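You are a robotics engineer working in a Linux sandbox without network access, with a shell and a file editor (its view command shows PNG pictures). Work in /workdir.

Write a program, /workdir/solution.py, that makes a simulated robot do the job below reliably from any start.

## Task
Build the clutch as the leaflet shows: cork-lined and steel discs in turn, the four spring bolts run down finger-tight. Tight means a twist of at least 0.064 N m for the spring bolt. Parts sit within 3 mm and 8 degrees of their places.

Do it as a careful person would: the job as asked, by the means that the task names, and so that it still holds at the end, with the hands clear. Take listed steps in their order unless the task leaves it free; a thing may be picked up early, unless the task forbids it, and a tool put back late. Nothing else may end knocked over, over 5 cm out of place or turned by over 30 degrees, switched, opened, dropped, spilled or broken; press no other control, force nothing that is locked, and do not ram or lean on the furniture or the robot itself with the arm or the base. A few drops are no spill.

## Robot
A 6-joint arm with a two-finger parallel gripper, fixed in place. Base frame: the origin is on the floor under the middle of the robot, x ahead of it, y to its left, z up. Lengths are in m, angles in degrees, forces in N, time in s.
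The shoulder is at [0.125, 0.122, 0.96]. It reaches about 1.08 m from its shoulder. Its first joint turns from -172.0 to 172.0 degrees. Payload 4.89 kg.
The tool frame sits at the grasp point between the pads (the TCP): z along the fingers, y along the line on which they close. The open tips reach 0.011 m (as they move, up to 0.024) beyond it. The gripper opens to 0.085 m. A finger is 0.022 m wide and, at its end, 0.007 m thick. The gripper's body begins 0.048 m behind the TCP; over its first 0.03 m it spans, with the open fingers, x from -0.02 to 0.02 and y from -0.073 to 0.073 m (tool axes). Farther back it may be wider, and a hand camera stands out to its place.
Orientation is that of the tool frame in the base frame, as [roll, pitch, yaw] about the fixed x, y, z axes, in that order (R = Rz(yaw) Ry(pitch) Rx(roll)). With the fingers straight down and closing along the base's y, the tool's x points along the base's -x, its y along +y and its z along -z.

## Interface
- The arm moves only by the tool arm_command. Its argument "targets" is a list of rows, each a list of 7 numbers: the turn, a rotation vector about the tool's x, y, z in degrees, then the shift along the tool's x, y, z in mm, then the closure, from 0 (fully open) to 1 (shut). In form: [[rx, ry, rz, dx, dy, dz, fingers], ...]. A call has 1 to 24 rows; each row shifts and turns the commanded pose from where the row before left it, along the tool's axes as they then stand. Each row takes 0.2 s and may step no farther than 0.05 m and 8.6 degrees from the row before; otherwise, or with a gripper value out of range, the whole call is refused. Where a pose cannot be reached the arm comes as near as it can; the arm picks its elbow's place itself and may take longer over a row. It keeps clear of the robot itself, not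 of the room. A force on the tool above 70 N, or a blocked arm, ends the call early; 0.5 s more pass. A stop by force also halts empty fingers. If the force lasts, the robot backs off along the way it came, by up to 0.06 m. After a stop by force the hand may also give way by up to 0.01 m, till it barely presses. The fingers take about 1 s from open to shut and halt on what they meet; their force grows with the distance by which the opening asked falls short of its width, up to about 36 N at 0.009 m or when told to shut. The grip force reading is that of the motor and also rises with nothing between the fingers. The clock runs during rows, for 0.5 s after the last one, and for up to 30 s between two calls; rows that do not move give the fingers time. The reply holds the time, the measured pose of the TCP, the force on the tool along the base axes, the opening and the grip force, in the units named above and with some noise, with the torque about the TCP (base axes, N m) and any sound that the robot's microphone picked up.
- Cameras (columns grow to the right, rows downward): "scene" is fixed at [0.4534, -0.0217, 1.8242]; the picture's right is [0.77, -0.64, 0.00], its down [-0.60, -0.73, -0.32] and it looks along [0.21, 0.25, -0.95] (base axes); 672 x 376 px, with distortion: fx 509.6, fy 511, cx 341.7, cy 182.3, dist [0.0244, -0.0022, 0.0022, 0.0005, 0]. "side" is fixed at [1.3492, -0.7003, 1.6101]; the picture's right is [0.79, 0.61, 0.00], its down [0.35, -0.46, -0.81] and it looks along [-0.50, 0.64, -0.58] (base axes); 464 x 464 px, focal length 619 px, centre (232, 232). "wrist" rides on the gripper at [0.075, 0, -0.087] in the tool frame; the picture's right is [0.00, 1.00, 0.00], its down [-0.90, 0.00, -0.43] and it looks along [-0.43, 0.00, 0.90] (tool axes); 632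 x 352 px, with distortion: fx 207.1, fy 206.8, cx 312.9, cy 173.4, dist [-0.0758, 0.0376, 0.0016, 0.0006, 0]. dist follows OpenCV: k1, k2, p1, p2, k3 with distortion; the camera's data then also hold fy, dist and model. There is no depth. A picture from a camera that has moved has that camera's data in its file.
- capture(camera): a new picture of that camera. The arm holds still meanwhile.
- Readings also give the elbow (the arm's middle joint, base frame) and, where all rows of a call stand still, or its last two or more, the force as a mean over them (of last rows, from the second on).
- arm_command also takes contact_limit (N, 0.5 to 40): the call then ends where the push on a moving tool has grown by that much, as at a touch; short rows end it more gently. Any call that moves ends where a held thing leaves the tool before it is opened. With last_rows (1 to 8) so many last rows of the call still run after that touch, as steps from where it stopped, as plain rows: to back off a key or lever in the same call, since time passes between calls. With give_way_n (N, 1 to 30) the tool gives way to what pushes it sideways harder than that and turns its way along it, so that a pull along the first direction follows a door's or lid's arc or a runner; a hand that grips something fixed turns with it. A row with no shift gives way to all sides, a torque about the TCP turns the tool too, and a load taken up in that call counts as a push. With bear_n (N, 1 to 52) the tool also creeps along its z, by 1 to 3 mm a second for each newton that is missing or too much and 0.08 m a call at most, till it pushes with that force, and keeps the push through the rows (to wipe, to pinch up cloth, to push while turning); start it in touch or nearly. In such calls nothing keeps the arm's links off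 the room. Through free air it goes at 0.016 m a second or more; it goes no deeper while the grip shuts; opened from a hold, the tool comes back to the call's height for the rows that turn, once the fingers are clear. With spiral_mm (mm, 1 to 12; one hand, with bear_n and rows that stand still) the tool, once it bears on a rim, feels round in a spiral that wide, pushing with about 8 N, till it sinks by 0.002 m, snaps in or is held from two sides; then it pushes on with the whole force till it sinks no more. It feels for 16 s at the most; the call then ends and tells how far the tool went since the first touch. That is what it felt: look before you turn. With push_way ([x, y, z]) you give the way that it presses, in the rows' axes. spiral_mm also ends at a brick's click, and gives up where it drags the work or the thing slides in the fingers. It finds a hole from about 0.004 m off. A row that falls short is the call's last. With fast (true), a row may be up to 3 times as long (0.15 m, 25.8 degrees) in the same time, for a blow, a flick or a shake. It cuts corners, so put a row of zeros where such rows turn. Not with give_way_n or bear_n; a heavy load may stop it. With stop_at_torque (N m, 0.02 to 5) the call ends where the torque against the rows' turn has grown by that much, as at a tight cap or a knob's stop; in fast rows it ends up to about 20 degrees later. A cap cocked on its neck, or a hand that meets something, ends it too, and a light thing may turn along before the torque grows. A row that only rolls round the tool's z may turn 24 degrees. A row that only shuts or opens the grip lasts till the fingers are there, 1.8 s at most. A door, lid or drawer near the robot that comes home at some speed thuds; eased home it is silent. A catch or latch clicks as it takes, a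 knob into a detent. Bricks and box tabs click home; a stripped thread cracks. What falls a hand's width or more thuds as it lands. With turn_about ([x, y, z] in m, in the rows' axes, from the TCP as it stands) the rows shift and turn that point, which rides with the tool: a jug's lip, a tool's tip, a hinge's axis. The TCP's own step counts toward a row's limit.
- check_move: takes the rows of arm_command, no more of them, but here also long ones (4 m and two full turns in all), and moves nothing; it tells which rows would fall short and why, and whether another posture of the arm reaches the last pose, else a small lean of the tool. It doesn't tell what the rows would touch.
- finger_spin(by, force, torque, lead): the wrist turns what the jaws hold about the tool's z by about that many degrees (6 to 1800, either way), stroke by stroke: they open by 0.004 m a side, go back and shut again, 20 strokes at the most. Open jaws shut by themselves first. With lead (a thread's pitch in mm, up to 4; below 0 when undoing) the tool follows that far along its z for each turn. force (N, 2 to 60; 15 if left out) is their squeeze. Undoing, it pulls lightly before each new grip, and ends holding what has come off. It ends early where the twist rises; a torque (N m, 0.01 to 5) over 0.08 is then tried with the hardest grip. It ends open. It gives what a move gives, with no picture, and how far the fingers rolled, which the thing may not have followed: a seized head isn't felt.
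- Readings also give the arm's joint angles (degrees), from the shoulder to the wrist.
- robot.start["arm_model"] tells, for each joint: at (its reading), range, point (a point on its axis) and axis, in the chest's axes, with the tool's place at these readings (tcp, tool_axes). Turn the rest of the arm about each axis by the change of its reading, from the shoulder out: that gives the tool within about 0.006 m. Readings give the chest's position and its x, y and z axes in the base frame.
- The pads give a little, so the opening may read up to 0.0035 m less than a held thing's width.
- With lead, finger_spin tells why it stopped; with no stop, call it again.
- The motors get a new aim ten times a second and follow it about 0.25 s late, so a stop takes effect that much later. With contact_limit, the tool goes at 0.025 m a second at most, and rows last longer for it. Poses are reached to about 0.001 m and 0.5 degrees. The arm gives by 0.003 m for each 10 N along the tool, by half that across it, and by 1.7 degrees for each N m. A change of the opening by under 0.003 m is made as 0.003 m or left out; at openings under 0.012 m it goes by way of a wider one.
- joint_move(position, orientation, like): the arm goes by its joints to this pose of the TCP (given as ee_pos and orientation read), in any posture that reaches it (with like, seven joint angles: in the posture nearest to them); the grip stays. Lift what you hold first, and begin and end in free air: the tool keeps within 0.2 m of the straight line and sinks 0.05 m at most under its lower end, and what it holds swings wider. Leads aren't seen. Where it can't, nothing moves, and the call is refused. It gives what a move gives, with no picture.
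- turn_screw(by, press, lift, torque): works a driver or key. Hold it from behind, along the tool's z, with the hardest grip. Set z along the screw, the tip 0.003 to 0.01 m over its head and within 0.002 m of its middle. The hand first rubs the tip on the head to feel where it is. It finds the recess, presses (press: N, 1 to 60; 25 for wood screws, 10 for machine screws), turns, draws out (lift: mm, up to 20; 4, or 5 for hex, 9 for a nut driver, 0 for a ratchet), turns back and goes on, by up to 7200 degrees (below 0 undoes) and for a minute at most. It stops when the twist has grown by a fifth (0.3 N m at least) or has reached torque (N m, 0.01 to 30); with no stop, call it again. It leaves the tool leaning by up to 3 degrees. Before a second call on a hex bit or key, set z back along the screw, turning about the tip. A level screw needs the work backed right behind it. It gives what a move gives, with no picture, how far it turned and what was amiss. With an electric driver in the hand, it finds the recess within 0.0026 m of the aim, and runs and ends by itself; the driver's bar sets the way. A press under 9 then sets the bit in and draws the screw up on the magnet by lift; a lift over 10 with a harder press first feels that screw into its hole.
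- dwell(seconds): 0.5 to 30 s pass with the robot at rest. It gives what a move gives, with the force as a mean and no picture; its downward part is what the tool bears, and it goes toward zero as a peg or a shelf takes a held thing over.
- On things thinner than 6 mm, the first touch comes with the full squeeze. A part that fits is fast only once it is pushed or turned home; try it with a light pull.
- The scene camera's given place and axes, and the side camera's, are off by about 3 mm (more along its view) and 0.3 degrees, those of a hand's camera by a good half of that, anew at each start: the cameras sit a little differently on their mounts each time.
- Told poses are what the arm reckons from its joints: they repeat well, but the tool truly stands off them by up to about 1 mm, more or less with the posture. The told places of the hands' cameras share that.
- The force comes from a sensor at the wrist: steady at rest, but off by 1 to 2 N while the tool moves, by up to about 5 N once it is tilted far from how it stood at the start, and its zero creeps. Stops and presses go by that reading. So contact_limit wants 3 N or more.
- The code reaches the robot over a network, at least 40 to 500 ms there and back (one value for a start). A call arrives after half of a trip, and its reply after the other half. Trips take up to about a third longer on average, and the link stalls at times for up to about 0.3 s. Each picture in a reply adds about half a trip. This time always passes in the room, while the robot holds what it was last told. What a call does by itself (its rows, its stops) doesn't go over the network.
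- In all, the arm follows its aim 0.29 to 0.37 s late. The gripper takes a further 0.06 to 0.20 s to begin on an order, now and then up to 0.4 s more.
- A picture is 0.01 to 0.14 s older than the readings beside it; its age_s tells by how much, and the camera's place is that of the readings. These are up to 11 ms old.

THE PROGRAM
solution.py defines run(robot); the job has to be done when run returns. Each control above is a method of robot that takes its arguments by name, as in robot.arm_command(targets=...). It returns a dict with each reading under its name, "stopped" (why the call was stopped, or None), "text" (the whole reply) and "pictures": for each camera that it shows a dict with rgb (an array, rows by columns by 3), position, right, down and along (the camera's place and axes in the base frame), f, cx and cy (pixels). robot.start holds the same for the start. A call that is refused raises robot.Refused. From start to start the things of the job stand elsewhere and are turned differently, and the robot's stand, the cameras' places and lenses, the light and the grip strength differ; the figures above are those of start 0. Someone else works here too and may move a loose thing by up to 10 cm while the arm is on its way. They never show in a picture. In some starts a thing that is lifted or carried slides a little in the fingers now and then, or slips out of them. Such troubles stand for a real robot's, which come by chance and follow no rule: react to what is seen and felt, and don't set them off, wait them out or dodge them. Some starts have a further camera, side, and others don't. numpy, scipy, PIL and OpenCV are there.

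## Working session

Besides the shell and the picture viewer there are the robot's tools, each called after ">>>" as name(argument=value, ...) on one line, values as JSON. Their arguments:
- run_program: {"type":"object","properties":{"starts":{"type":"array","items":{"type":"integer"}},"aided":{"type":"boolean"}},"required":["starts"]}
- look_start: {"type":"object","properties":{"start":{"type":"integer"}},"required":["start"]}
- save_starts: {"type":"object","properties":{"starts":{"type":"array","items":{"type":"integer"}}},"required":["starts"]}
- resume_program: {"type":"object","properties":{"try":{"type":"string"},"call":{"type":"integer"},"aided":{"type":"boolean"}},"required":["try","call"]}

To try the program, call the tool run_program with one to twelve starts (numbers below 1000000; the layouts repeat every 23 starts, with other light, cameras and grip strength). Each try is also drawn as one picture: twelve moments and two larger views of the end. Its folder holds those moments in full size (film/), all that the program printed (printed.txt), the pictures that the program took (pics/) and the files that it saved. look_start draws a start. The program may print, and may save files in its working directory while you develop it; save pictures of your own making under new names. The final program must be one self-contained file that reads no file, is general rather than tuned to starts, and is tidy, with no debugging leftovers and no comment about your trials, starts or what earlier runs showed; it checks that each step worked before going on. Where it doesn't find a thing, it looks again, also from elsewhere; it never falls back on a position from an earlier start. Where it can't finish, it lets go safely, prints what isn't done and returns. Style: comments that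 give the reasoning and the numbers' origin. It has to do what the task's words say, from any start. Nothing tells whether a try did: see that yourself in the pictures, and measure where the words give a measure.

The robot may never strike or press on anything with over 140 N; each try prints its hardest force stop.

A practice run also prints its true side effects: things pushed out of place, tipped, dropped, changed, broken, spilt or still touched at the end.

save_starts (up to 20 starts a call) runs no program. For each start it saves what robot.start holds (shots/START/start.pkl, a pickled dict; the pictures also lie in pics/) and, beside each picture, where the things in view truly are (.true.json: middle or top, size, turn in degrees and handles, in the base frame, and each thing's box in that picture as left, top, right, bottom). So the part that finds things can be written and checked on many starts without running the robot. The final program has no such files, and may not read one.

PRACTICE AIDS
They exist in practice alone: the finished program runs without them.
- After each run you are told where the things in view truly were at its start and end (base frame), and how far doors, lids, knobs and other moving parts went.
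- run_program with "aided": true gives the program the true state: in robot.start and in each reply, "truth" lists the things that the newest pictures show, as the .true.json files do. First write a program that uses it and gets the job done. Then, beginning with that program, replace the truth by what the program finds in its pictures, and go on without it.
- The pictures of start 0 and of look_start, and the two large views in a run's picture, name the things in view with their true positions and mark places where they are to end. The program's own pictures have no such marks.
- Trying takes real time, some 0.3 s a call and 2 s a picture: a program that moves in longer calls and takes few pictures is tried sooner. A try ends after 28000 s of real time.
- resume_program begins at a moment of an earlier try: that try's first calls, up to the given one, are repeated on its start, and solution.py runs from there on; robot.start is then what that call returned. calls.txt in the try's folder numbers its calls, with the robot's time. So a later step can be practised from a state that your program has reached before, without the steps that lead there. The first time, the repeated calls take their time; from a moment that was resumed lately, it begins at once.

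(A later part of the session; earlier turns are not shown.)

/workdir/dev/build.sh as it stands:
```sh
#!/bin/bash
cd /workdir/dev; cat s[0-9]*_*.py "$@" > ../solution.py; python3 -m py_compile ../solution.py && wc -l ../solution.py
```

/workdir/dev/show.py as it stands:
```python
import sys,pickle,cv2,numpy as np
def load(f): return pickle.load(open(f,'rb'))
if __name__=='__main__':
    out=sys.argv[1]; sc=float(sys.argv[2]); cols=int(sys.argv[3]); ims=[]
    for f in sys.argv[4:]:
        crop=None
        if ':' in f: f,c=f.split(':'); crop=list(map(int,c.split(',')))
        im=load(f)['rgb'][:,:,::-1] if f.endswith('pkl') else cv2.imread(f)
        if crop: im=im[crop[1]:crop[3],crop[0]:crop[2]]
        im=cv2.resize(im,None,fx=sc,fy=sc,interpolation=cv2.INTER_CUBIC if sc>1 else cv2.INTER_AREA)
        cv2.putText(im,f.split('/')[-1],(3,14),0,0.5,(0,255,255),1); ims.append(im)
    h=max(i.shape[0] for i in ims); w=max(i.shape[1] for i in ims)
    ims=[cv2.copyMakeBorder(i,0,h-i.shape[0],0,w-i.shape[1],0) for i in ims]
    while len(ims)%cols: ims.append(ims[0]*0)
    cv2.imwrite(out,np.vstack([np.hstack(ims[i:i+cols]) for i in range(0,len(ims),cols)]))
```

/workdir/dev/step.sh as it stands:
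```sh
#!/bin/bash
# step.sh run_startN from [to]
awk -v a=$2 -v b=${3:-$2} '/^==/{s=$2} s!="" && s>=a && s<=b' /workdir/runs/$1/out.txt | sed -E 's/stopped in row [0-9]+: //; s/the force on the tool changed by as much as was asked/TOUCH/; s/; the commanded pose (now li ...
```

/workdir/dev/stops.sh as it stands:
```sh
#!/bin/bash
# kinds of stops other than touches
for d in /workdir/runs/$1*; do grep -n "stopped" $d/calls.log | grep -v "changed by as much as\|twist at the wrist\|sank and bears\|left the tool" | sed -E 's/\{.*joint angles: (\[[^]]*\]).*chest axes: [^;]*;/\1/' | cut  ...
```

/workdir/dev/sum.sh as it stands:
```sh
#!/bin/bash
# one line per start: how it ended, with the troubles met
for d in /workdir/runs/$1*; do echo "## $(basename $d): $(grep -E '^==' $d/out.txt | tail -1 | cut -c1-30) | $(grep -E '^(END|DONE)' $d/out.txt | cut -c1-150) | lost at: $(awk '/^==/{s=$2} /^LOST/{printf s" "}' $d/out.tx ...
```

```bash
cd /workdir/dev; cat s8_handle.py
```

```text
# ---------------------------------------------------------------- taking and placing small parts

def pads_at(point, width):
    """The tool pose at which the middle of the pads' front edge is at this frame's origin, fingers along its -z."""
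    return point @ downward((0, 0, 0), 0) @ shift(z=-tip_reach(width))


class Handler(Surveyor):
    """Picks small parts up, sets them down and puts them into or onto something."""

    def __init__(self, robot):
        super().__init__(robot)
        self.held = None  # the part in the fingers, with its pose in the tool frame
        self.taken = None  # where that part lay

    def close_views(self, point, solids):
        """One picture from above and two aslant, from sides well apart on which nothing is in the way."""
        views, ways = [self.look(point, 0.16, self.toward_robot(point), 5, leeway=180)], []
        for slant, turned in itertools.product((35, 50, 60), sorted(range(-180, 180, 20), key=lambda angle: abs(abs(angle) - 50))):
            yaw = self.toward_robot(point) + turned
            way = np.cos(np.radians(slant)) * UP + np.sin(np.radians(slant)) * heading(yaw)
            sight = np.r_[point, 0] + np.outer(np.arange(0.012, 0.16, 0.004), np.r_[way, 0])
            if len(ways) < 2 and all(way @ other < 0.8 for other in ways) and clearance(sight, solids) > 3 * MM:
                views.append(self.look(point, 0.16, yaw, slant, leeway=0))
                ways += [] if views[-1] is None else [way]
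        return [view for view in views if view is not None]

    def inspect(self, thing):
        """Measures the thing's pose from close by; tells whether it is still there."""
        views = self.close_views(thing.middle, self.solids(but=thing))
        behind = [solid for solid in self.basket() + self.surroundings() if solid.bounds[1][2] > thing.middle[2] + 5 * MM]
        views = [view.without([solid for solid in behind if self.hides(solid, view, thing.middle)]) for view in views]
        if not views:
            return False
        seen = self.recognise(thing.part, views, thing.middle, 14 * MM, count=150, rounds=12)
        each = [thing.part.evidence(seen.pose[None], [view], [thing.part.images(view, self.kit)])[0] for view in views]
        if DEBUG: DEBUG('inspect', thing.part.name, np.round(each, 2), (apply(inverse(self.kit), seen.middle) * 1000).round(1), round(seen.pose[2, 2], 2))
        thing.pose = seen.pose
        return seen.match > 0.27 and min(each) > 0.1

    @staticmethod
    def hides(solid, view, point):
        return solid.distance(np.linspace(point + 15 * MM * unit(view.position - point), view.position, 60)).min() < 8 * MM

    def find(self, part):
        """A loose part of this kind, measured from close by. Things get moved and dropped, so the list may be stale."""
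        def in_the_clear(thing):  # one that has just been handled comes first
            return 1.0 if thing.match >= 1 else clearance(np.r_[thing.middle + 5 * MM * UP, 0][None], self.solids(but=thing))

        for count, aside in ((1, 0), (4, 60), (4, -60), (4, None)):
            for thing in sorted((thing for thing in self.loose[::-1] if thing.part is part), key=in_the_clear, reverse=True)[:count]:
                if self.inspect(thing) or self.inspect(thing):
                    return thing
            if aside is not None:
                self.take_stock(self.overview(aside), far=aside != 0)
        raise GiveUp(f"no {part.name} is to be found")

    def roomiest(self, grasps, thing, usable=lambda grasp: True, but=None):
        """The first of these (tool pose, width) that leaves the fingers 5 mm of room, else the best; with its opening."""
        floor = apply(thing.pose, thing.part.surface)[:, 2].min()
        solids = [solid for solid in self.solids(but=but or thing) if solid.bounds[1][2] > floor + 2 * MM]
        best = (0.5 * MM, None)
        for tool, width in grasps:
            if lowest_tip(tool, width) < floor + 0.8 * MM or self.kinematics.solve(tool) is None:
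                continue
            for gap in (4 * MM, 2 * MM):
                way = [tool, tool @ shift(z=-0.015), tool @ shift(z=-0.035), moved(tool, 0.025 * UP)]
                room = min(self.room(way, width + 2 * gap, solids), gap + 1 * MM)
                if room > best[0] + 0.2 * MM and usable(tool):
                    best = room, (tool, width, width + 2 * gap)
            if best[0] > 4.7 * MM:
                break
        return best[1]

    def head_grasps(self, thing):
        """Grasps on the part's last step with the pads upright, those nearest to its axis first."""
        part, poses = thing.part, [thing.pose]
        if part.reversible and not thing.upright:
            poses.append(thing.pose @ shift(z=part.length) @ turn(EY, 180))
        yaws = np.arange(0, 360, (part.period or 15) if thing.upright else 180)
        leans = range(0, 31, 10) if thing.upright else range(10, 51, 5)
        offsets = [(aside, 0, higher) for aside in (0, 6 * MM, -6 * MM) for higher in (0, 1 * MM, 2 * MM)]
        for lean, offset in itertools.product(leans, offsets if thing.upright else offsets[:3]):
            height = part.grip + 7.5 * MM * np.tan(np.radians(lean))
            tools = [moved(pads_at(pose @ turn(UP, yaw) @ shift(offset[0], 0, height) @ turn(EY, way * lean), part.width), offset[2] * UP)
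                     for pose in poses for yaw in yaws for way in ((1, -1) if lean else (1,))]
            tools = [(tool, joints) for tool in tools if (joints := self.kinematics.solve(tool)) is not None]
            for tool, _ in sorted(tools, key=lambda entry: abs(entry[1][5] - self.arm.joints[5])):
                yield tool, part.width

    @staticmethod
    def hold_of(thing, tool):
        """The part's pose in the tool frame once the pads have closed on it."""
        hold = inverse(tool) @ thing.pose
        if thing.part.reversible and hold[2, 2] > 0:
            hold = hold @ shift(z=thing.part.length) @ turn(EY, 180)
        if abs(hold[1, 2]) < 0.3:  # they centre it and turn its axis parallel to themselves
            hold = frame_zx(hold[:3, 3] * (1, 0, 1), hold[:3, 2] * (1, 0, 1), hold[:3, 0])
        return hold

    def take(self, thing, tool, width, opening, slack=4.5 * MM):
        """Closes the fingers on the thing and lifts it; tells whether they hold it, at most `slack` under its width."""
        arm, start = self.arm, tool @ shift(z=-0.035)
        arm.open_to(opening)
        self.travel(start)
        arm.settle(start, lambda pose: np.abs((inverse(tool) @ pose @ shift(z=0.035))[:2, 3]).max(), 0.5 * MM)
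        view = self.capture(with_hand=True)
        there = thing.part.evidence(thing.pose[None], [view], [thing.part.images(view, self.kit)])[0]
        stopped = there < 0.12 or arm.line(tool, step=6 * MM, contact_limit=4)  # someone may have moved it meanwhile
        if not stopped:
            arm.open_to(0)
        if DEBUG: DEBUG('take', thing.part.name, 'there', round(there, 2), stopped, 'width', round(width * 1000, 1), arm.width, 'err', (as_six(inverse(tool) @ arm.pose) * 1000).round(1))
        if stopped or not -slack < arm.width - width < 3 * MM:  # a hexagon is 2 mm wider across its corners
            thing.misses += 1
            arm.open_to(opening)
            arm.line(start, step=8 * MM)
            return False
        hold = self.hold_of(thing, arm.pose)
        self.loose.remove(thing)
        self.taken, self.held, arm.holding = thing, Thing(thing.part, hold), True
        points = apply(hold, thing.part.surface[::3])
        self.load = np.column_stack([points, np.full(len(points), 1 * MM)])
        arm.line(moved(arm.aim, (thing.part.berth + 12 * MM) * UP), step=8 * MM)
        self.check_grip()
        return True

    def let_go(self, gap=4 * MM, back=0.035):
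        arm = self.arm
        arm.open_to(arm.width + 2 * gap + 1 * MM)
        self.forget_load()
        arm.line(arm.aim @ shift(z=-back), step=8 * MM)

    def forget_load(self):
        self.held, self.load, self.arm.holding = None, NO_LOAD, False

    def recover(self):
        """After a slip: draws the fingers clear of wherever the part has come to rest."""
        self.forget_load()
        self.arm.line(self.raised(self.arm.aim, max(self.arm.aim[2, 3] + 0.03, self.bench + 0.19)), step=15 * MM, contact_limit=15)

    def placings(self, part, hold, poses, depth):
        """The tool poses that lower a part held so by `depth` to one of these poses, with room for the opened fingers."""
        tools = [pose @ inverse(hold) for pose in poses]
        tools = [tool for tool in tools if self.kinematics.solve(moved(tool, (depth + part.berth) * UP)) is not None]
        return itertools.chain(*(self.by_ease(tools, part.width + 9 * MM, margin) for margin in (5 * MM, 1 * MM)))

    def can_place(self, thing, tool, poses, depth):
        return next(self.placings(thing.part, self.hold_of(thing, tool), poses, depth), None) is not None

    def insert(self, seats, depth):
        """Lowers the held part to one of these poses, going `depth` into or over something; tells whether it got there.

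        A part that has slid a little in the fingers touches down early, and the spiral finds a hole that it misses.
        """
        arm, part, hold = self.arm, self.held.part, self.held.pose
        goal = self.travel_above(self.placings(part, hold, seats, depth), depth + part.berth, part.berth)
        above, enough = moved(goal, (depth + 9 * MM) * UP), max(depth / 2, 1.5 * MM)
        touched = arm.line(above, step=5 * MM, contact_limit=4)
        if not touched:
            arm.settle(above, lambda pose: sideways(pose @ hold, goal @ hold), 0.3 * MM)
            self.check_grip()
            touched = arm.line(moved(goal, -5 * MM * UP), step=3 * MM, contact_limit=4)
        self.check_grip()
        if DEBUG: DEBUG('insert', self.held.part.name, bool(touched), ((((arm.pose - goal) @ hold)[:3, 3]) * 1000).round(1), arm.force)
        if touched and (arm.pose - goal)[2, 3] > depth + 8 * MM:  # it has turned in the fingers and may hang any way
            pads = np.array([0, 0, tip_reach(part.width) - 5 * MM])
            self.load = np.r_[pads, np.linalg.norm(self.load[:, :3] - pads, axis=1).max()][None]
        elif touched and (arm.pose - goal)[2, 3] > enough:
            arm.send([arm.aim] * 2, bear_n=10, push_way=(-arm.aim[2, :3]).tolist(), spiral_mm=3)
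            arm.anchor()
            self.check_grip()
            if DEBUG: DEBUG(' spiral', ((((arm.pose - goal) @ hold)[:3, 3]) * 1000).round(1), arm.force)
        if touched and (arm.pose - goal)[2, 3] < enough:
            return True
        arm.line(moved(arm.aim, (max((above - arm.aim)[2, 3], 0) + part.berth) * UP), step=8 * MM)
        self.check_grip()
        return False

    def free_spots(self, part, near, but=None):
        """Places on the bare bench with 5 cm of room all round; first those roomy, near by and within easy reach (0.75 m)."""
        points = Patch(self.kit, 0.5, 0.25, 0.03).points.reshape(-1, 3)
        room = np.min([solid.distance(points + 4 * MM * UP) for solid in self.solids(but)] + [-self.top.distance(points)], axis=0)
        points, tight = points[room > 0.05], np.maximum(part.radius + 0.02 - room[room > 0.05], 0)
        stretch = np.maximum(np.linalg.norm(points - self.kinematics.shoulder, axis=1) - 0.75, 0)
        return points[np.argsort(np.linalg.norm(points - near, axis=1) + stretch + 15 * stretch ** 2 + 30 * tight)]

    def put_down(self):
        """Sets whatever is held on the bare bench, as it hangs in the fingers."""
        arm, part, hold = self.arm, self.held.part, self.held.pose
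        lowest = (place_spheres(arm.pose, self.load)[:, 2] - self.load[:, 3]).min()
        drop = min(lowest, lowest_tip(arm.pose, arm.width)) - self.bench
        middle = part.middle(arm.pose @ hold)
        for spot, turned, higher in itertools.product(self.free_spots(part, middle)[:20], (0, 40, -40), (part.berth, 0.035)):
            above = level(spot, turned) @ moved(arm.pose, (higher - drop - self.bench) * UP - middle * (1, 1, 0))
            if self.room([above], arm.width + 9 * MM, self.solids(), self.load) > 3 * MM and self.plan(arm.aim, above, part.berth):
                self.travel(above, part.berth)
                break
        arm.line(moved(arm.aim, (self.bench - 3 * MM - lowest_tip(arm.aim, arm.width)) * UP), step=3 * MM, contact_limit=4)
        self.loose.append(Thing(part, arm.pose @ hold))
        self.let_go()

    def withdraw(self):
        """Sets down what is still held, and lifts the hand clear of the work."""
        try:
            if self.held is not None:
                self.put_down()
        except (GiveUp, Lost, self.robot.Refused):
            print("A part could not be set down properly.")
        self.recover()

    def haul(self, thing):
        """Moves a part out of a tight or distant place, taken from any side on which the fingers have room."""
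        part, most = thing.part, FULL_OPENING / 2 - 8 * MM
        points = apply(thing.pose, part.surface[np.linalg.norm(part.surface[:, :2], axis=1) < most])
        low, high, _ = max((step for step in part.steps if step[2] < most), key=lambda step: step[2])
        widest, floor, grasps = apply(thing.pose, (0, 0, (low + high) / 2)), points[:, 2].min(), []
        for lean, yaw, aside, higher in itertools.product((0, 15, 30, 45, 55), range(0, 360, 15), (0, 6, -6), (1.5, 4)):
            across = (points - widest) @ heading(yaw + 90)
            tips = widest * (1, 1, 0) + heading(yaw + 90) * (across.max() + across.min()) / 2 + aside * MM * heading(yaw)
            corner = PAD_HALF_WIDTH * np.sin(np.radians(lean))  # leaning pads reach lowest with a corner
            tips[2] = floor + higher * MM + corner
            tips += (corner * heading(yaw) + (apply(thing.pose, part.grip * UP)[2] - floor) / 2 * UP) * thing.upright
            askew = abs(wrap(yaw - azimuth(thing.pose[:3, 2]), 180)) * (not thing.upright)
            tool = pads_at(level(tips, yaw) @ turn(EY, -lean), np.ptp(across))
            grasps.append((askew + lean / 2 + 2 * abs(aside) + 4 * higher, tool, np.ptp(across)))
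        grasp = self.roomiest([entry[1:] for entry in sorted(grasps, key=lambda entry: entry[0])], thing)
        if grasp is None:
            raise Balked(f"the fingers have no room at the {part.name}")
        if DEBUG: DEBUG('haul', np.round(self.kit[:3, :3].T @ grasp[0][:3, 2], 2))
        if self.take(thing, *grasp, slack=grasp[1] - 4 * MM):  # closing, the pads may turn it
            self.put_down()

    def takes_by_head(self, place, but):
        """Whether a part laid there could be taken by its head, even if it rolls a little on being let go."""
        pivot = level(place.middle)
        trials = (Thing(place.part, pivot @ turn(UP, off) @ inverse(pivot) @ place.pose) for off in (0, -25, 25))
        return all(self.roomiest(itertools.islice(self.head_grasps(trial), 12), trial, but=but) for trial in trials)

    def bring_out(self, thing):
        """Takes a lying part across its widest step and lays it, head up, where the head can be taken."""
        part, solids = thing.part, self.solids(but=thing)
        low, high, radius = part.steps[np.argmax(part.steps[:, 2])]
        widest = level(apply(thing.pose, (0, 0, (low + high) / 2)), azimuth(np.cross(thing.pose[:3, 1], UP)))
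        grasps = [(pads_at(widest @ turn(EY, lean) @ turn(UP, yaw) @ shift(z=-2.8 * MM), 2 * radius), 2 * radius)
                  for lean in (20, 15, 25, 10, 0) for yaw in (0, 180)]
        rest = part.rests()[1]
        if thing.pose[2, 2] < -0.9:  # upside down, it can only be tipped over in one go
            rest = part.resting(rest @ turn(EY, 70))

        def laying(tool):
            goal = moved(place.pose, 0.5 * MM * UP) @ inverse(thing.pose) @ tool
            return (lowest_tip(goal, 2 * radius) > self.bench + 0.8 * MM
                    and self.room([goal, moved(goal, 0.025 * UP)], 2 * radius + 9 * MM, solids) > 3 * MM)

        grasps = [grasp for grasp in grasps if self.roomiest([grasp], thing)]
        for spot, turned in itertools.product(self.free_spots(part, thing.middle, but=thing)[:40], (0, 45, -45, 90, -90)):
            place = Thing(part, level(spot, self.toward_robot(spot) + turned) @ rest)
            grasp = self.roomiest([grasp for grasp in grasps if laying(grasp[0])], thing)
            if grasp is not None and (place.pose[2, 2] < -0.1 or self.takes_by_head(place, thing)):
                break
        else:
            return self.haul(thing)
        if self.take(thing, *grasp):
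            goal = moved(place.pose, 0.5 * MM * UP) @ inverse(self.held.pose)
            self.travel(moved(goal, 0.02 * UP), part.berth)
            self.arm.line(goal, step=4 * MM, contact_limit=4)
            self.let_go()
            self.loose.append(place)
```

```bash
cd /workdir/dev; p=../runs/049_start76/pics; python3 show.py /tmp/a.png 0.66 3 $p/304_wrist.png $p/306_wrist.png $p/308_wrist.png $p/310_wrist.png $p/314_wrist.png $p/322_wrist.png $p/324_wrist.png $p/326_wrist.png $p/328_wrist.png $p/330_wrist.png $p/332_wrist.png $p/335_wrist.png $p/337_wrist.png $p/339_wrist.png $p/341_wrist.png
```

```text
(no output)
```

View /tmp/a.png

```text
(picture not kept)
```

```bash
cd /workdir/dev; cat s7_survey.py x_base.py
```

```text
# ---------------------------------------------------------------- finding out where everything stands

class Thing:
    """A loose part, where it was last seen."""

    def __init__(self, part, pose, match=1.0):
        self.part, self.pose, self.match = part, pose, match
        self.misses = 0  # how often the fingers have failed to take it as it lies

    @property
    def middle(self):
        return self.part.middle(self.pose)

    @property
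    def upright(self):
        return self.pose[2, 2] > np.cos(np.radians(12))


class Surveyor(Mover):
    """Finds the kit, what stands round it and the loose parts, and calibrates the hand's camera."""

    def __init__(self, robot):
        super().__init__(robot)
        self.kit = self.leaflet = self.rack = self.block = self.top = None
        self.racked = set(range(-4, 5))
        self.wanted = {PLATE: 1, BEARING: 1, SPRING: 4, BOLT: 4, PUSH_PIECE: 1}  # the plainest to see come first
        self.loose, self.fitted, self.first_views = [], [], []

    def basket(self):
        foot = self.kit[:3, 3]
        return [Solid.cylinder(foot, GEAR_RADIUS, GEAR_TOP), Solid.cylinder(foot, BASKET_RADIUS, SHAFT_TOP),
                Solid.cylinder(foot, BASKET_RADIUS, BASKET_TOP, 36.5 * MM), *self.posts()]

    def posts(self):
        return [Solid.cylinder(apply(self.kit, post * (1, 1, 0)), 5 * MM, POST_TOP) for post in POSTS]

    def surroundings(self):
        """What stands up from the bench and the base, but for the basket."""
        solids = [Solid(leaflet_sheet(self.leaflet) @ shift(y=0.1, z=-0.015), LEAFLET_HALF, 0.1, LEAFLET_LENGTH + 0.015),
                  Solid(self.rack, *RACK_HALF, RACK_TOP)]
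        solids += [Solid.cylinder(apply(self.kit, corner), 7.5 * MM, BASE_TOP + 5 * MM) for corner in BASE_SCREWS]
        solids += [Solid(self.rack @ shift(slot * RACK_PITCH - 4 * MM, 0, RACK_CENTRE) @ turn(EY, 90), *[64 * MM] * 2, 8 * MM, 64 * MM)
                   for slot in self.racked]
        return solids + ([] if self.block is None else [Solid(self.block, *BLOCK_HALF, BLOCK_TOP)])

    def solids(self, but=None):
        if self.rack is None:  # nothing is known yet but that the leaflet is the tallest thing on the bench
            return [Solid(frame((0, 0, self.bench)), 2, 2, 0.265)]
        parts = [solid for thing in self.loose + self.fitted if thing is not but for solid in thing.part.solids(thing.pose)]
        return [Solid(self.kit, *BASE_HALF, BASE_TOP), *([] if but == self.basket else self.basket()), *self.surroundings(), *parts]

    def toward_robot(self, point):
        return azimuth(self.kinematics.shoulder - point)

    def find_kit(self):
        """Looks for the blue base from afar, with the arm swung aside where it hides it, and confirms it from above."""
        self.arm.open_to(FULL_OPENING)
        self.arm.line(self.raised(self.arm.aim, self.bench + 0.36))
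        home = self.arm.joints
        for aside in (0, 40, -40, 80, -80):
            if aside:
                with contextlib.suppress(Balked):
                    self.travel(self.kinematics.pose(home + (aside, 0, 0, 0, 0, 0)))
            views = [self.capture(camera) for camera in self.robot.start["pictures"]]
            guesses = sorted((found for view in views for found in base_candidates(view, self.bench)), key=lambda f: -f[0])
            for _, guess in guesses[:3]:
                above = self.look(guess[:3, 3], 0.45, self.toward_robot(guess[:3, 3]), leeway=90)
                for _, kit in base_candidates(above, self.bench) if above else []:
                    if np.linalg.norm(kit[:3, 3] - guess[:3, 3]) < 0.06:
                        faces_robot = (kit[:3, 3] - self.kinematics.shoulder) @ kit[:3, 1] > 0
                        self.kit = kit if faces_robot else kit @ turn(UP, 180)
                        return above
        raise GiveUp("the clutch basket is nowhere to be seen")

    def survey(self):
        views, scene = [self.find_kit()], self.capture("scene")
        ahead = azimuth(self.kit[:3, 1])
        views += [view for side in (-90, 90) if (view := self.look(apply(self.kit, (0, 0.1, 0)), 0.45, ahead + side, leeway=60))]
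        self.leaflet, match = find_leaflet(views + [scene], self.kit)
        if match < 0.15:
            raise GiveUp("the leaflet, which the arm has to keep clear of, is not to be made out")
        self.rack, match = find_rack(views, self.kit)
        if match < 0.03:
            raise GiveUp("the rack of discs is not to be made out")
        self.calibrate()
        views = self.first_views = self.overview()
        self.top = bench_top(views, self.kit)
        self.block, match = find_block(views, self.kit)
        if match < 0.35:
            raise GiveUp("the block with the holes is not to be made out")
        self.take_stock(views)

    def calibrate(self):
        """Views from all round fix the camera's mount across the tool; near, far and slanting ones fix it along it."""
        views, front = [], azimuth(-self.kit[:3, 1])
        for distance, side, slant in [(0.17, 90, 12), (0.16, 135, 15), (0.17, 45, 40), (0.25, 0, 12), (0.16, 0, 0),
                                      (0.17, -45, 40), (0.17, -90, 12), (0.16, -135, 15)]:
            view = self.look(apply(self.kit, (0, 0, POST_TOP)), distance, front + side, slant)
            if view is not None:
                match, kit = match_posts(view, self.kit)
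                if match > 0.6:
                    views.append(view)
                    self.kit = kit
        if len(views) < 4:
            raise GiveUp("the four posts of the hub are not to be made out")
        self.mount, self.kit, error = calibrate(views, self.kit)
        if error > 0.6:
            raise GiveUp("the pictures of the hub do not agree with each other")
        self.bench = self.kit[2, 3]
        for fixture in (self.leaflet, self.rack):
            fixture[2, 3] = self.bench

    def overview(self, aside=0.0):
        """Pictures of the bench from so near that a bolt is some 15 pixels across.

        A renewed search, from aside, takes in the far corners beside the leaflet too, where only what has rolled gets to.
        """
        front, along = azimuth(-self.kit[:3, 1]) + aside, np.arange(-0.36, 0.37, 0.18)
        places = [(u, -0.1, 12) for u in along] + [(u, 0.12, 20) for u in along[::-1]]
        places += [(u, v, 40) for u in (-0.36, 0.33) for v in (0.28, 0.38) if aside]
        views = [self.look(apply(self.kit, (u, v, 0)), 0.27, front, slant, leeway=120) for u, v, slant in places]
        return [view for view in views if view is not None]

    def supports(self, point):
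        """The heights of what may carry a part near this point."""
        tops = [Solid(self.kit, *BASE_HALF, BASE_TOP), Solid(self.block, *BLOCK_HALF, BLOCK_TOP), Solid(self.rack, *RACK_HALF, RACK_TOP)]
        outside = [top.distance(np.array([*point[:2], self.bench + top.height])) for top in tops]
        return [self.bench] + [self.bench + top.height for top, out in zip(tops, outside) if out < 6 * MM]

    def recognise(self, part, views, point, reach, **effort):
        """The best fit of the part near the point, of all the ways in which it can rest there."""
        images, rests = [part.images(view, self.kit) for view in views], part.rests()
        ways = [(level((*point[:2], height)), rest) for height in self.supports(point) for rest in rests]
        ways += [(level(hole - part.stem * UP), rests[0]) for hole in apply(self.block, BLOCK_HOLES)
                 if part.stem and np.linalg.norm((hole - point)[:2]) < reach]
        return Thing(part, *max((part.fit(views, images, *way, reach, **effort) for way in ways), key=lambda fit: fit[1]))

    @staticmethod
    def nearest_seeing(views, point, count):
        seeing = [view for view in views if np.isfinite(view.sample(point)).all()]
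        return sorted(seeing, key=lambda view: np.linalg.norm(view.position - point))[:count]

    def take_stock(self, views, far=False):
        """Finds the parts that are still wanted: spots of their colour, confirmed by their outline."""
        views = [view.without(self.basket() + self.surroundings()) for view in views]
        self.loose = []
        for part, count in self.wanted.items():
            patch = Patch(self.kit @ shift(0, 0.12 * far, min(part.length / 2, 12 * MM)), 0.55, 0.28 + 0.12 * far, 2 * MM)
            allowed, tried = self.top.distance(patch.points) < -5 * MM, []
            found = spots(views, [part.images(view, self.kit)[1] for view in views], patch, part.radius, count + 4, allowed)
            for strength, point in found if count else []:
                if strength > 0.1 and all(np.linalg.norm((point - thing.middle)[:2]) > 15 * MM for thing in self.loose + tried):
                    seeing = self.nearest_seeing(views, point, 3)
                    tried += [self.recognise(part, seeing, point, 12 * MM, count=72, rounds=8)] if seeing else []
            tried.sort(key=lambda thing: -thing.match)
            for thing in tried:
                apart = all(np.linalg.norm(thing.middle - other.middle) > 12 * MM for other in self.loose)
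                if thing.match > 0.2 and apart and sum(other.part is part for other in self.loose) < count:
                    self.loose.append(thing)
            if DEBUG: DEBUG(part.name, [(round(float(t.match), 2), *(apply(inverse(self.kit), t.middle) * 1000).round().astype(int).tolist(), round(np.degrees(np.arccos(np.clip(t.pose[2, 2], -1, 1))))) for t in tried])
            views = [view.without([solid for thing in self.loose if thing.part is part for solid in part.solids(thing.pose)])
                     for view in views]


import pickle, inspect, os
class Log:
    def __init__(s, robot):
        s.r = robot; s.start = robot.start; s.Refused = robot.Refused; s.n = 0; s.tag = ''; s.truth = robot.start.get('truth', []); s.last = robot.start; s.now = robot.start['time']; s.at = -1
    def capture(s, camera):
        r = s.r.capture(camera=camera); s.n += 1; s.at = s.now; s.truth = [dict(t, tilt=min(t['tilt'], 180 - t['tilt']), flipped=t['tilt'] > 90) for t in r.get('truth', [])]
        names = [f.function for f in inspect.stack()[1:7] if f.function not in ('capture', '<listcomp>', '<genexpr>')]
        p = dict(r['pictures'][camera]); p['truth'] = s.truth; p['who'] = names; p['tag'] = s.tag; p['width'] = s.last['grip_width']
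        p['ee'] = (s.last['ee_pos'], s.last['orientation']); p['camera'] = camera
        if getattr(s, 'job', None) is not None: p['mount'] = s.job.mount; p['kit'] = s.job.kit; p['extra'] = s.__dict__.get('extra'); p['fix'] = {k: getattr(s.job, k, None) for k in ('rack', 'block', 'leaflet')}
        pickle.dump(p, open(f'c{s.n:03d}_{s.tag}.pkl', 'wb'))
        return r
    def __getattr__(s, k):
        f = getattr(s.r, k)
        def g(**a):
            r = f(**a); s.last = r; s.now = r['time']
            open('calls.log', 'a').write(f"{r['time']:.1f} {s.tag} {k} {({x: y for x, y in a.items() if x != 'targets'})} rows {len(a.get('targets', []))} | " + r['text'].replace('\n', '; ') + '\n')
            return r
        return g
def restore(robot, d, cls):
    import glob
    L=Log(robot); m=L.job=cls(L); p=pickle.load(open(sorted(glob.glob(f'/workdir/runs/{d}/c*.pkl'))[-1],'rb'))
    m.kit=p['kit']; m.mount=p['mount']; m.bench=m.kit[2,3]; m.__dict__.update(p['fix'])
    m.top=Solid(m.kit@shift(-.116,.15,-1),.584,.345,2)
    if robot.start['grip_force']>20: m.arm.closure=1.0
    np.set_printoptions(suppress=True,precision=2)
    return L,m,m.arm
def truths(L,m,*names):
    return [(t['name'][:5],(apply(inverse(m.kit),t['centre'])*1000).round(1).tolist(),t['tilt'],round(t['yaw']-azimuth(m.kit[:3,0]))) for t in L.truth if any(n in t['name'] for n in names)]
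def save_state(L,m,n):
    parts={k:v for k,v in globals().items() if isinstance(v,(Part,DiscKind))}; nm={v:k for k,v in parts.items()}
    S={k:v for k,v in m.__dict__.items() if k in('kit','mount','bench','rack','block','leaflet','racked')}
    S['top']=(m.top.pose,*m.top.half,m.top.height); S['wanted']={nm[p]:c for p,c in m.wanted.items()}
    for k in ('loose','fitted'): S[k]=[(nm[t.part],t.pose,t.match) for t in getattr(m,k)]
    if hasattr(m,'first'): S['first']=m.first
    S['n']=n; S['time']=L.now; S['closure']=m.arm.closure; S['aim']=m.arm.aim; S['ee']=L.last['ee_pos']
    pickle.dump(S,open(f'state{n}.pkl','wb')); open('states.txt','a').write(f'{n} {L.now}\n')
def begin(robot,cls):
    import glob
    L=Log(robot); m=L.job=cls(L); np.set_printoptions(suppress=True,precision=2)
    if robot.start['time']<1:
        L.tag='find'; m.survey(); return L,m,m.arm,0
    for f in sorted(glob.glob('/workdir/runs/*/state[0-9]*.pkl'))[::-1]:
        S=pickle.load(open(f,'rb'))
        if abs(S['time']-robot.start['time'])<.3 and np.abs(np.subtract(S['ee'],robot.start.get('ee_pos',S['ee']))).max()<.001: break
    else: raise SystemExit('no state')
    d=os.path.dirname(f); first=S.pop('first',d)
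    m.first_views=[]; m.first=first
    for g in sorted(glob.glob(first+'/c*_find.pkl')):
        p=pickle.load(open(g,'rb'))
        if 'overview' in p['who']: V=View(p,p['mount']); V.blank_hand(p['width']); m.first_views.append(V)
    G=globals(); m.top=Solid(*S.pop('top')); m.wanted={G[k]:c for k,c in S.pop('wanted').items()}
    for k in ('loose','fitted'): setattr(m,k,[Thing(G[p],q,r) for p,q,r in S.pop(k)])
    m.arm.closure=S.pop('closure'); m.arm.aim=S.pop('aim'); m.__dict__.update(S)
    return L,m,m.arm,S['n']
```

```bash
cd /workdir/dev; ./build.sh x_base.py x_all.py; cat s6_move.py; sed -n 1,110p s5_parts.py
```

```text
2162 ../solution.py


# ---------------------------------------------------------------- moving among the things

NO_LOAD = np.zeros((0, 4))


class Mover:
    """Plans the arm's ways round what is known to stand on the bench."""

    def __init__(self, robot):
        self.robot, self.arm = robot, Arm(robot)
        self.kinematics = self.arm.kinematics
        self.bench, self.mount = BENCH_GUESS, np.eye(4)
        self.load = NO_LOAD
        self.shunned = []  # joint angles at which a move has failed
        self.pedestal = Solid.cylinder(self.kinematics.shoulder * (1, 1, 0), 0.2, self.kinematics.shoulder[2] + 0.1)

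    def solids(self):
        return []

    def room(self, poses, opening, solids, load=NO_LOAD):
        """The least distance of hand, load and arm from the solids and the bench; small spheres may go 6 mm lower.

        Poses out of reach have no room, nor have those at which the opened hand would come near the arm itself.
        """
        spheres = []
        hand = np.vstack([hand_spheres(opening), load])
        for pose in poses:
            joints = self.kinematics.solve(pose, margin=2.0)
            if joints is None or any(np.abs(joints - other).max() < 6 for other in self.shunned):
                return -1.0
            links, wide = self.kinematics.link_spheres(joints), place_spheres(pose, OPEN_HAND)
            apart = np.linalg.norm(wide[:, None, :3] - links[:6, :3], axis=-1) - wide[:, 3:] - links[:6, 3]
            outside = self.pedestal.distance(np.vstack([wide, links[6:]])[:, :3]) - np.r_[wide[:, 3], [0] * 6]
            if min(apart.min(), outside.min()) < 0.025:
                return -1.0
            spheres += [place_spheres(pose, hand), links]
        spheres = np.vstack(spheres)
        heights = spheres[:, 2] - spheres[:, 3] + 6 * MM * (spheres[:, 3] < 5 * MM) - self.bench
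        return min(clearance(spheres, solids), heights.min())

    def swing(self, start, end):
        """Poses along the way on which all joints turn evenly, which keeps them inside their ranges."""
        first, last = (self.kinematics.solve(pose, margin=0.0) for pose in (start, end))
        if first is None or last is None:
            return None
        fine = [self.kinematics.pose(joints) for joints in np.linspace(first, last, 121)[1:-1]] + [end]
        steps = np.array([as_six(inverse(a) @ b) for a, b in zip([start] + fine, fine)])
        effort = np.cumsum(np.maximum(np.linalg.norm(steps[:, :3], axis=1) / 0.04,
                                      np.degrees(np.linalg.norm(steps[:, 3:], axis=1)) / 7.0))
        marks = np.searchsorted(effort, np.linspace(0, effort[-1], int(np.ceil(effort[-1])) + 1)[1:-1])
        return [fine[mark] for mark in marks] + [end]

    def raised(self, pose, height):
        """The pose lifted to that height, and drawn toward the robot where it is out of reach otherwise."""
        inward = -unit((pose[:3, 3] - self.kinematics.shoulder) * (1, 1, 0))
        for pull in (0, 0.02, 0.05, 0.1) if height > pose[2, 3] else ():
            lifted = moved(pose, (height - pose[2, 3]) * UP + pull * inward)
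            if self.kinematics.solve(lifted) is not None:
                return lifted
        return pose

    def plan(self, start, goal, margin):
        """The lowest way that leaves the margin, or as much as its two ends do; None if every way collides."""
        def through(poses, step, turn_step):
            poses = [start] + [pose for pose in poses if pose is not start and pose is not goal] + [goal]
            return [pose for a, b in zip(poses, poses[1:]) for pose in straight(a, b, step, turn_step)]

        def room_along(poses):
            return self.room(through(poses, 0.012, 6.0), opening, solids, self.load)

        solids, opening = self.solids(), self.arm.width
        ends = min(self.room([pose], opening, solids, self.load) for pose in (start, goal))
        enough, ways, lowest = min(margin, ends - 1 * MM), [(-1.0, None)], min(start[2, 3], goal[2, 3])
        for height in np.arange(lowest, max(lowest + 0.1, self.bench + 0.6), 0.03):
            first, last = (self.raised(pose, height) for pose in (start, goal))
            middle = self.swing(first, last)
            ways += [] if middle is None else [(room_along([first] + middle), [first] + middle)]
            if ways[-1][0] > enough:
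                break
        room, way = max(ways, key=lambda entry: entry[0])
        if room < min(2 * MM, max(ends, -5 * MM) - 1 * MM):
            return None
        if len(self.load):  # what slips should not fall far
            low = self.sagged(way, lowest, solids, margin + 8 * MM)  # the arm cuts corners by about that much
            way = low if room_along(low) > min(room, enough) - 1 * MM else way
        return through(way, 0.049, 8.5)

    def sagged(self, way, lowest, solids, margin):
        """The way let down till it just clears the solids, and any small part that someone may have moved."""
        solids, drops = solids + [Solid(frame((0, 0, self.bench)), 2, 2, 0.025)], []
        fine = way[:1] + [pose for a, b in zip(way, way[1:]) for pose in (a @ nudge(as_six(inverse(a) @ b) / 2), b)]
        for pose in fine:
            drop, most = 0.0, pose[2, 3] - lowest
            while drop < most and (spare := self.room([moved(pose, -drop * UP)], self.arm.width, solids, self.load) - margin) > 4 * MM:
                drop += spare
            drops.append(min(drop, most))
        drops = ndimage.minimum_filter1d(drops, 3, mode="nearest")[::2]
        drops = (drops + 0.04 * np.abs(np.subtract.outer(*[np.arange(len(way))] * 2))).min(axis=1)  # no steeper than 45 degrees
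        return [moved(pose, -drop * UP) for pose, drop in zip(way, drops)]

    def travel(self, goal, margin=25 * MM):
        for _ in range(2):
            way = self.plan(self.arm.aim, goal, margin)
            if way is None:
                break
            stopped = self.arm.glide(way + [goal])
            self.check_grip()
            if not stopped and np.linalg.norm((self.arm.pose - goal)[:3, 3]) < 5 * MM:
                return
            self.arm.anchor()
        joints = self.kinematics.solve(goal, margin=0.0)
        if DEBUG: DEBUG('BALKED', way is None, joints, self.arm.joints)
        self.shunned += [] if joints is None or np.abs(joints - self.arm.joints).max() < 7 else [joints]
        raise Balked("the arm finds no way to a pose that it needs")

    def check_grip(self):
        if self.arm.holding and self.arm.width < 1 * MM:
            raise Lost

    def by_ease(self, poses, opening, margin=10 * MM, solids=None, load=NO_LOAD):
        """The poses that leave the margin, first those that the joints reach with least turning."""
        solids = self.solids() if solids is None else solids
        reachable = [(pose, joints) for pose in poses if (joints := self.kinematics.solve(pose)) is not None]
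        reachable.sort(key=lambda entry: np.linalg.norm((entry[1] - self.arm.joints) * (1, 1, 1, 1, 1, 0.5)))
        return (pose for pose, _ in reachable if self.room([pose], opening, solids, load) > margin)

    def travel_above(self, poses, height, margin):
        """Goes to that height above the first of these poses to which there is a way, and returns that pose."""
        within_reach = (pose for pose in poses if self.plan(self.arm.aim, moved(pose, height * UP), margin) is not None)
        for pose in itertools.islice(within_reach, 2):
            with contextlib.suppress(Balked):
                self.travel(moved(pose, height * UP), margin)
                return pose
        raise Balked("the hand has no room where it is needed")

    def capture(self, camera="wrist", with_hand=False):
        picture = self.robot.capture(camera=camera)["pictures"][camera]
        if camera != "wrist":
            return View(picture)
        view = View(picture, self.mount)
        if not with_hand:
            view.blank_hand(self.arm.width)
        return view

    def look(self, target, distance, yaw, slant=15.0, leeway=30.0):
        """A picture of the target from about that side, or None where the hand has no room for it."""
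        for farther, aside in itertools.product((0, 0.04, 0.08), np.linspace(0, leeway, 4)):
            poses = [camera_pose(target, distance + farther, yaw + side, slant) for side in (-aside, aside)]
            with contextlib.suppress(Balked):
                self.travel_above(self.by_ease(poses, self.arm.width, 20 * MM, load=self.load), 0, 25 * MM)
                return self.capture()
        return None


def camera_pose(target, distance, yaw, slant):
    """The tool pose at which the camera sees the target from the side `yaw`, `slant` degrees off the plumb line.

    The fingers fill the picture's lower half, so the target is put 12 degrees above its middle.
    """
    back = np.cos(np.radians(slant)) * UP + np.sin(np.radians(slant)) * heading(yaw)
    return frame_zx(target + distance * back, -back, heading(yaw - 90)) @ turn(EX, -12) @ inverse(CAMERA_IN_TOOL)


# ---------------------------------------------------------------- seeing the small parts

def edge_strength(view, image, points, tangents):
    """How clearly the image changes across the curves through these points: about 0 by chance, 0.7 at most."""
    pixels = view.project(points)
    along = view.project(points + tangents * MM) - pixels
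    step = along[..., ::-1] * (1, -1) / (np.linalg.norm(along, axis=-1, keepdims=True) + 1e-9)
    contrast = np.linalg.norm(read_pixels(image, pixels - step) - read_pixels(image, pixels + step), axis=-1)
    return np.nan_to_num(contrast / (contrast + 0.2) - 0.3)


class Part:
    """A turned part. `steps` are (from, to, radius) along its z, which points up once it is fitted; `marks` are
    further circles (x, y, z, radius) that show on it; the pads hold its last step down to z = `grip`. All in mm."""

    def __init__(self, name, colour, steps, grip, marks=(), coloured=None, period=None):
        self.name, self.colour, self.grip, self.period = name, colour, grip * MM, period
        self.steps = np.array(steps) * MM
        self.radius, self.length, self.width = self.steps[:, 2].max(), self.steps[-1, 1], 2 * self.steps[-1, 2]
        self.reversible, self.stem = len(steps) == 1, self.steps[0, 1] if len(steps) == 3 else 0.0
        self.berth = 11 * MM + self.radius / 3  # room to leave when carrying it, should it slide and tip a little
        rims = [(0, 0, z, r) for low, high, r in steps for z in (low, high)
                if not any(a <= z <= b and wider > r for a, b, wider in steps)]
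        rings = [(np.array([x, y, z]) * MM, r * MM, circle(1, int(6 + 1.2 * min(r, 25)))) for x, y, z, r in [*rims, *marks]]
        self.rims = np.vstack([middle + r * around for middle, r, around in rings])
        self.rim_tangents = np.cross(UP, np.vstack([around for _, _, around in rings]))
        self.stations = np.array([(z, r) for low, high, r in self.steps for z in np.arange(low + 1.5 * MM, high, 2 * MM)])
        self.surface = np.vstack([circle(r, 24, z) for low, high, r in self.steps for z in np.linspace(low, high, 4)])
        self.inside = np.vstack([circle(r * MM, 8, z * MM) for z, r in coloured] if coloured else
                                [circle(0.7 * r, 6, z, 7e3 * z) for z, r in self.stations])

    def rests(self):
        """Its frames on a level support: standing, then lying on each side of its convex outline, then upside down."""
        outline = np.array([(z, r) for low, high, r in self.steps for z in (low, high)])
        tilts = np.radians(np.arange(0, 180.1, 0.1))
        touching = np.argmin(np.outer(np.cos(tilts), outline[:, 0]) - np.outer(np.sin(tilts), outline[:, 1]), axis=1)
        sides = [k for k in np.flatnonzero(np.diff(touching)) if 10 < k < 1790
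                 and np.linalg.norm(outline[touching[k]] - outline[touching[k + 1]]) > 5 * MM]
        poses = [turn(EY, tilt) @ shift(z=-self.length / 2) for tilt in (0, *np.degrees(tilts[sides]), 180)]
        return [self.resting(pose) for pose in (poses[:2] if self.reversible else poses)]

    def resting(self, pose, height=0.0):
        return moved(pose, (height - apply(pose, self.surface)[:, 2].min()) * UP)

    def middle(self, pose):
        return apply(pose, (0, 0, self.length / 2))

    def solids(self, pose):
        return [Solid(pose @ shift(z=low), r, r, high - low, r) for low, high, r in self.steps]

    def hidden(self, points, eye):
        """Which points the part itself hides from the eye; both are given in the part's frame."""
        ray, hidden = eye - points, False
        nearest = -(points[..., :2] * ray[..., :2]).sum(-1) / ((ray[..., :2] ** 2).sum(-1) + 1e-12)
        for low, high, radius in self.steps + np.array([0.2, -0.2, -0.3]) * MM:
            ends = np.array([(z - points[..., 2]) / (ray[..., 2] + 1e-12) for z in (low, high)])
            at = np.clip(nearest, np.maximum(ends.min(axis=0), 0), ends.max(axis=0))
            hidden |= (ends.max(axis=0) > 0) & (np.linalg.norm((points + at[..., None] * ray)[..., :2], axis=-1) < radius)
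        return hidden

    def images(self, view, kit):
        relative = wood_relative(view, kit)
        return relative * np.float32([0.7, 0.7, 1]), self.colour(*np.moveaxis(relative, -1, 0))

    def evidence(self, poses, views, images):
        """For each pose, the edges found along its visible outlines, and its colour found inside them."""
        axes, origins, total = poses[:, :3, :3].transpose(0, 2, 1), poses[:, None, :3, 3], 0
        for view, (edges, colour) in zip(views, images):
            eye = (view.position - origins) @ poses[:, :3, :3]
            side = np.cross(UP, eye) / np.linalg.norm(np.cross(UP, eye), axis=-1, keepdims=True)
            flanks = [self.stations[:, :1] * UP + way * self.stations[:, 1:] * side for way in (-1, 1)]
            points = np.concatenate([np.broadcast_to(self.rims, (len(poses), *self.rims.shape)), *flanks], axis=1)
            tangents = np.vstack([self.rim_tangents, np.tile(UP, (2 * len(self.stations), 1))])
            shown = ~self.hidden(points, eye)
            strength = edge_strength(view, edges, origins + points @ axes, tangents @ axes)
            total = total + (strength * shown).sum(axis=1) / shown.sum(axis=1)
            total = total + 0.3 * np.nan_to_num(view.sample(origins + self.inside @ axes, colour)).mean(axis=1)
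        return total / len(views)

    def fit(self, views, images, stand, rest, reach, yaw_spread=120.0, **effort):
        """The best pose of the part resting that way within about `reach` of the level frame `stand`."""
        def poses(rows):
            return stand @ nudges(np.column_stack([rows[:, :2], np.zeros((len(rows), 3)), rows[:, 2]])) @ rest

        if self.period is None and abs(rest[2, 2]) > 0.99:
            yaw_spread = 0
        spread = np.array([reach / 2, reach / 2, np.radians(yaw_spread)])
        row, value = search(lambda rows: self.evidence(poses(rows), views, images), np.zeros(3), spread, **effort)
        return poses(row[None])[0], value


PUSH_PIECE = Part("push piece", grey, [(0, 15.5, 3.4), (15.5, 19.5, 11), (19.5, 30.5, 6)], grip=21)
BEARING = Part("release bearing", red, [(0, 9, 12)], grip=2.5, coloured=[(9, 9), (0, 9)],
               marks=[(0, 0, z, r) for z in (0, 9) for r in (6, 7.6, 10.4)])
PLATE = Part("pressure plate", grey, [(0, 5, 57.7), (5, 20, 15.5)], grip=10, coloured=[(5, 20), (5, 40), (5, 52)],
             marks=[(x, y, 5, 5.4) for x, y, _ in POSTS / MM], period=90)
SPRING = Part("spring", green, [(0, 26, 8.3)], grip=14, marks=[(0, 0, z, 5.8) for z in (0, 26)])
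BOLT = Part("spring bolt", gold, [(0, 16, 2.4), (16, 18, 9), (18, 27, 6)], grip=19.2)


def spots(views, images, patch, radius, count, allowed):
    """The `count` best allowed places of the patch at which the images show a spot of about that radius."""
    layers, ring = [], np.round(circle((radius + 10 * MM) / patch.cell, 16)[:, :2]).astype(int)
    for view, image in zip(views, images):
        flat = view.sample(patch.points, image)
        known, total = (cv2.GaussianBlur(layer, (0, 0), 0.45 * radius / patch.cell)
                        for layer in (np.isfinite(flat).astype(np.float32), np.nan_to_num(flat)))
        near = cv2.GaussianBlur(np.nan_to_num(flat), (0, 0), 1.5)
```

>>> run_program(starts=[76,71], aided=true)

```text
start 76: the program ran to its end; ended at 2312 s after 823 calls; force stops 0; side effects: none; picture: runs/050_start76/film.png
truly, at the start (base frame, m): cork-lined disc middle [0.463, 0.463, 0.819], turned 45.0 degrees; steel disc middle [0.569, 0.357, 0.818], turned 135.0 degrees; cork-lined disc middle [0.484, 0.442, 0.819], turned 45.0 degrees; steel disc middle [0.591, 0.336, 0.818], turned 135.0 degrees; cork-lined disc middle [0.506, 0.421, 0.819], turned 45.0 degrees; steel disc middle [0.612, 0.315, 0.818], turned 135.0 degrees; cork-lined disc middle [0.527, 0.4, 0.819], turned 45.0 degrees; steel disc middle [0.633, 0.294, 0.818], turned -45.0 degrees; cork-lined disc middle [0.548, 0.378, 0.819], turned 45.0 degrees; push piece middle [0.849, -0.031, 0.765], turned 53.0 degrees; release bearing middle [0.841, -0.104, 0.754], turned 158.0 degrees; pressure plate middle [0.902, 0.102, 0.76], turned -144.0 degrees; clutch spring middle [1.081, 0.053, 0.763], turned -100.0 degrees; clutch spring middle [0.696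, 0.038, 0.763], turned -147.0 degrees; clutch spring middle [0.893, -0.046, 0.763], turned 39.0 degrees; clutch spring middle [1.011, -0.102, 0.763], turned 75.0 degrees
truly, at the end (base frame, m):

start 71: the program ran to its end; ended at 2355 s after 770 calls; force stops 0; side effects: none; picture: runs/050_start71/film.png
truly, at the start (base frame, m): cork-lined disc middle [0.817, -0.11, 0.819], turned -45.0 degrees; steel disc middle [0.711, -0.216, 0.818], turned 45.0 degrees; cork-lined disc middle [0.795, -0.131, 0.819], turned -45.0 degrees; steel disc middle [0.689, -0.237, 0.818], turned 45.0 degrees; cork-lined disc middle [0.774, -0.152, 0.819], turned -45.0 degrees; steel disc middle [0.668, -0.258, 0.818], turned 45.0 degrees; cork-lined disc middle [0.753, -0.173, 0.819], turned -45.0 degrees; steel disc middle [0.647, -0.279, 0.818], turned -135.0 degrees; cork-lined disc middle [0.732, -0.194, 0.819], turned -45.0 degrees; push piece middle [0.48, -0.745, 0.765], turned -115.0 degrees; release bearing middle [0.449, -0.311, 0.754], turned -101.0 degrees; pressure plate middle [0.394, -0.549, 0.76], turned 23.0 degrees; clutch spring middle [0.277, -0.459, 0.763], turned -169.0 degrees; clutch spring middle [0.381, -0.751, 0.763], turned -118.0 degrees; clutch spring middle [0.386, -0.347, 0.763], turned 95.0 degrees; clutch spring middle [0.142, -0.563, 0.763], turned -161.0 degrees
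truly, at the end (base frame, m):
```

```bash
cd /workdir/dev; ./sum.sh 050; ./stops.sh 050; ./step.sh 050_start76 9 9 160 | head -40; sed -n 268,282p ../runs/049_start76/calls.txt; grep -v "capture\|arm_command" ../runs/049_start71/calls.txt | head -30; ls ../runs/049_start71/film
```

```text
## 050_start71: == 19 spring bolt 4 142 2030 1 | DONE 2354 107 | lost at: 1  press 2 shuffle 0 spiral 1
## 050_start76: == 19 spring bolt 4 149 1988 1 | DONE 2312 113 | lost at:  press 4 shuffle 3 spiral 3
== 9 the push piece 65 646 67
inspect push piece [0.59 0.57 0.44] [231.9 -95.5 15.2] 1.0
take push piece there 0.2 None width 12.0 0.0119 err [ 0. -0.1 -0.2 -0. 3.5 1.7]
insert push piece True [ 0.1 -0.3 -0.1] [ 0.4 -0.1 1.4]
sees push piece 0.33 0.8
268 603.0 s arm_command
269 603.0 s capture
270 606.2 s arm_command
271 608.0 s arm_command
272 609.1 s arm_command
273 609.2 s capture
274 611.4 s arm_command
275 612.8 s arm_command
276 614.3 s arm_command
277 617.0 s arm_command
278 619.7 s arm_command
279 622.6 s arm_command
280 622.6 s capture
281 625.7 s arm_command
282 625.8 s capture
520 1294.9 s finger_spin
524 1365.2 s finger_spin
528 1396.6 s finger_spin
532 1413.3 s finger_spin
604 1629.7 s finger_spin
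608 1697.9 s finger_spin
612 1729.5 s finger_spin
616 1745.2 s finger_spin
674 1933.7 s finger_spin
678 2004.1 s finger_spin
682 2035.2 s finger_spin
686 2052.7 s finger_spin
739 2228.2 s finger_spin
743 2297.7 s finger_spin
747 2329.4 s finger_spin
751 2346.6 s finger_spin
00_0s.png
01_54s.png
02_122s.png
03_207s.png
04_337s.png
05_526s.png
06_805s.png
07_990s.png
08_1219s.png
09_1517s.png
10_1934s.png
11_2359s.png
```

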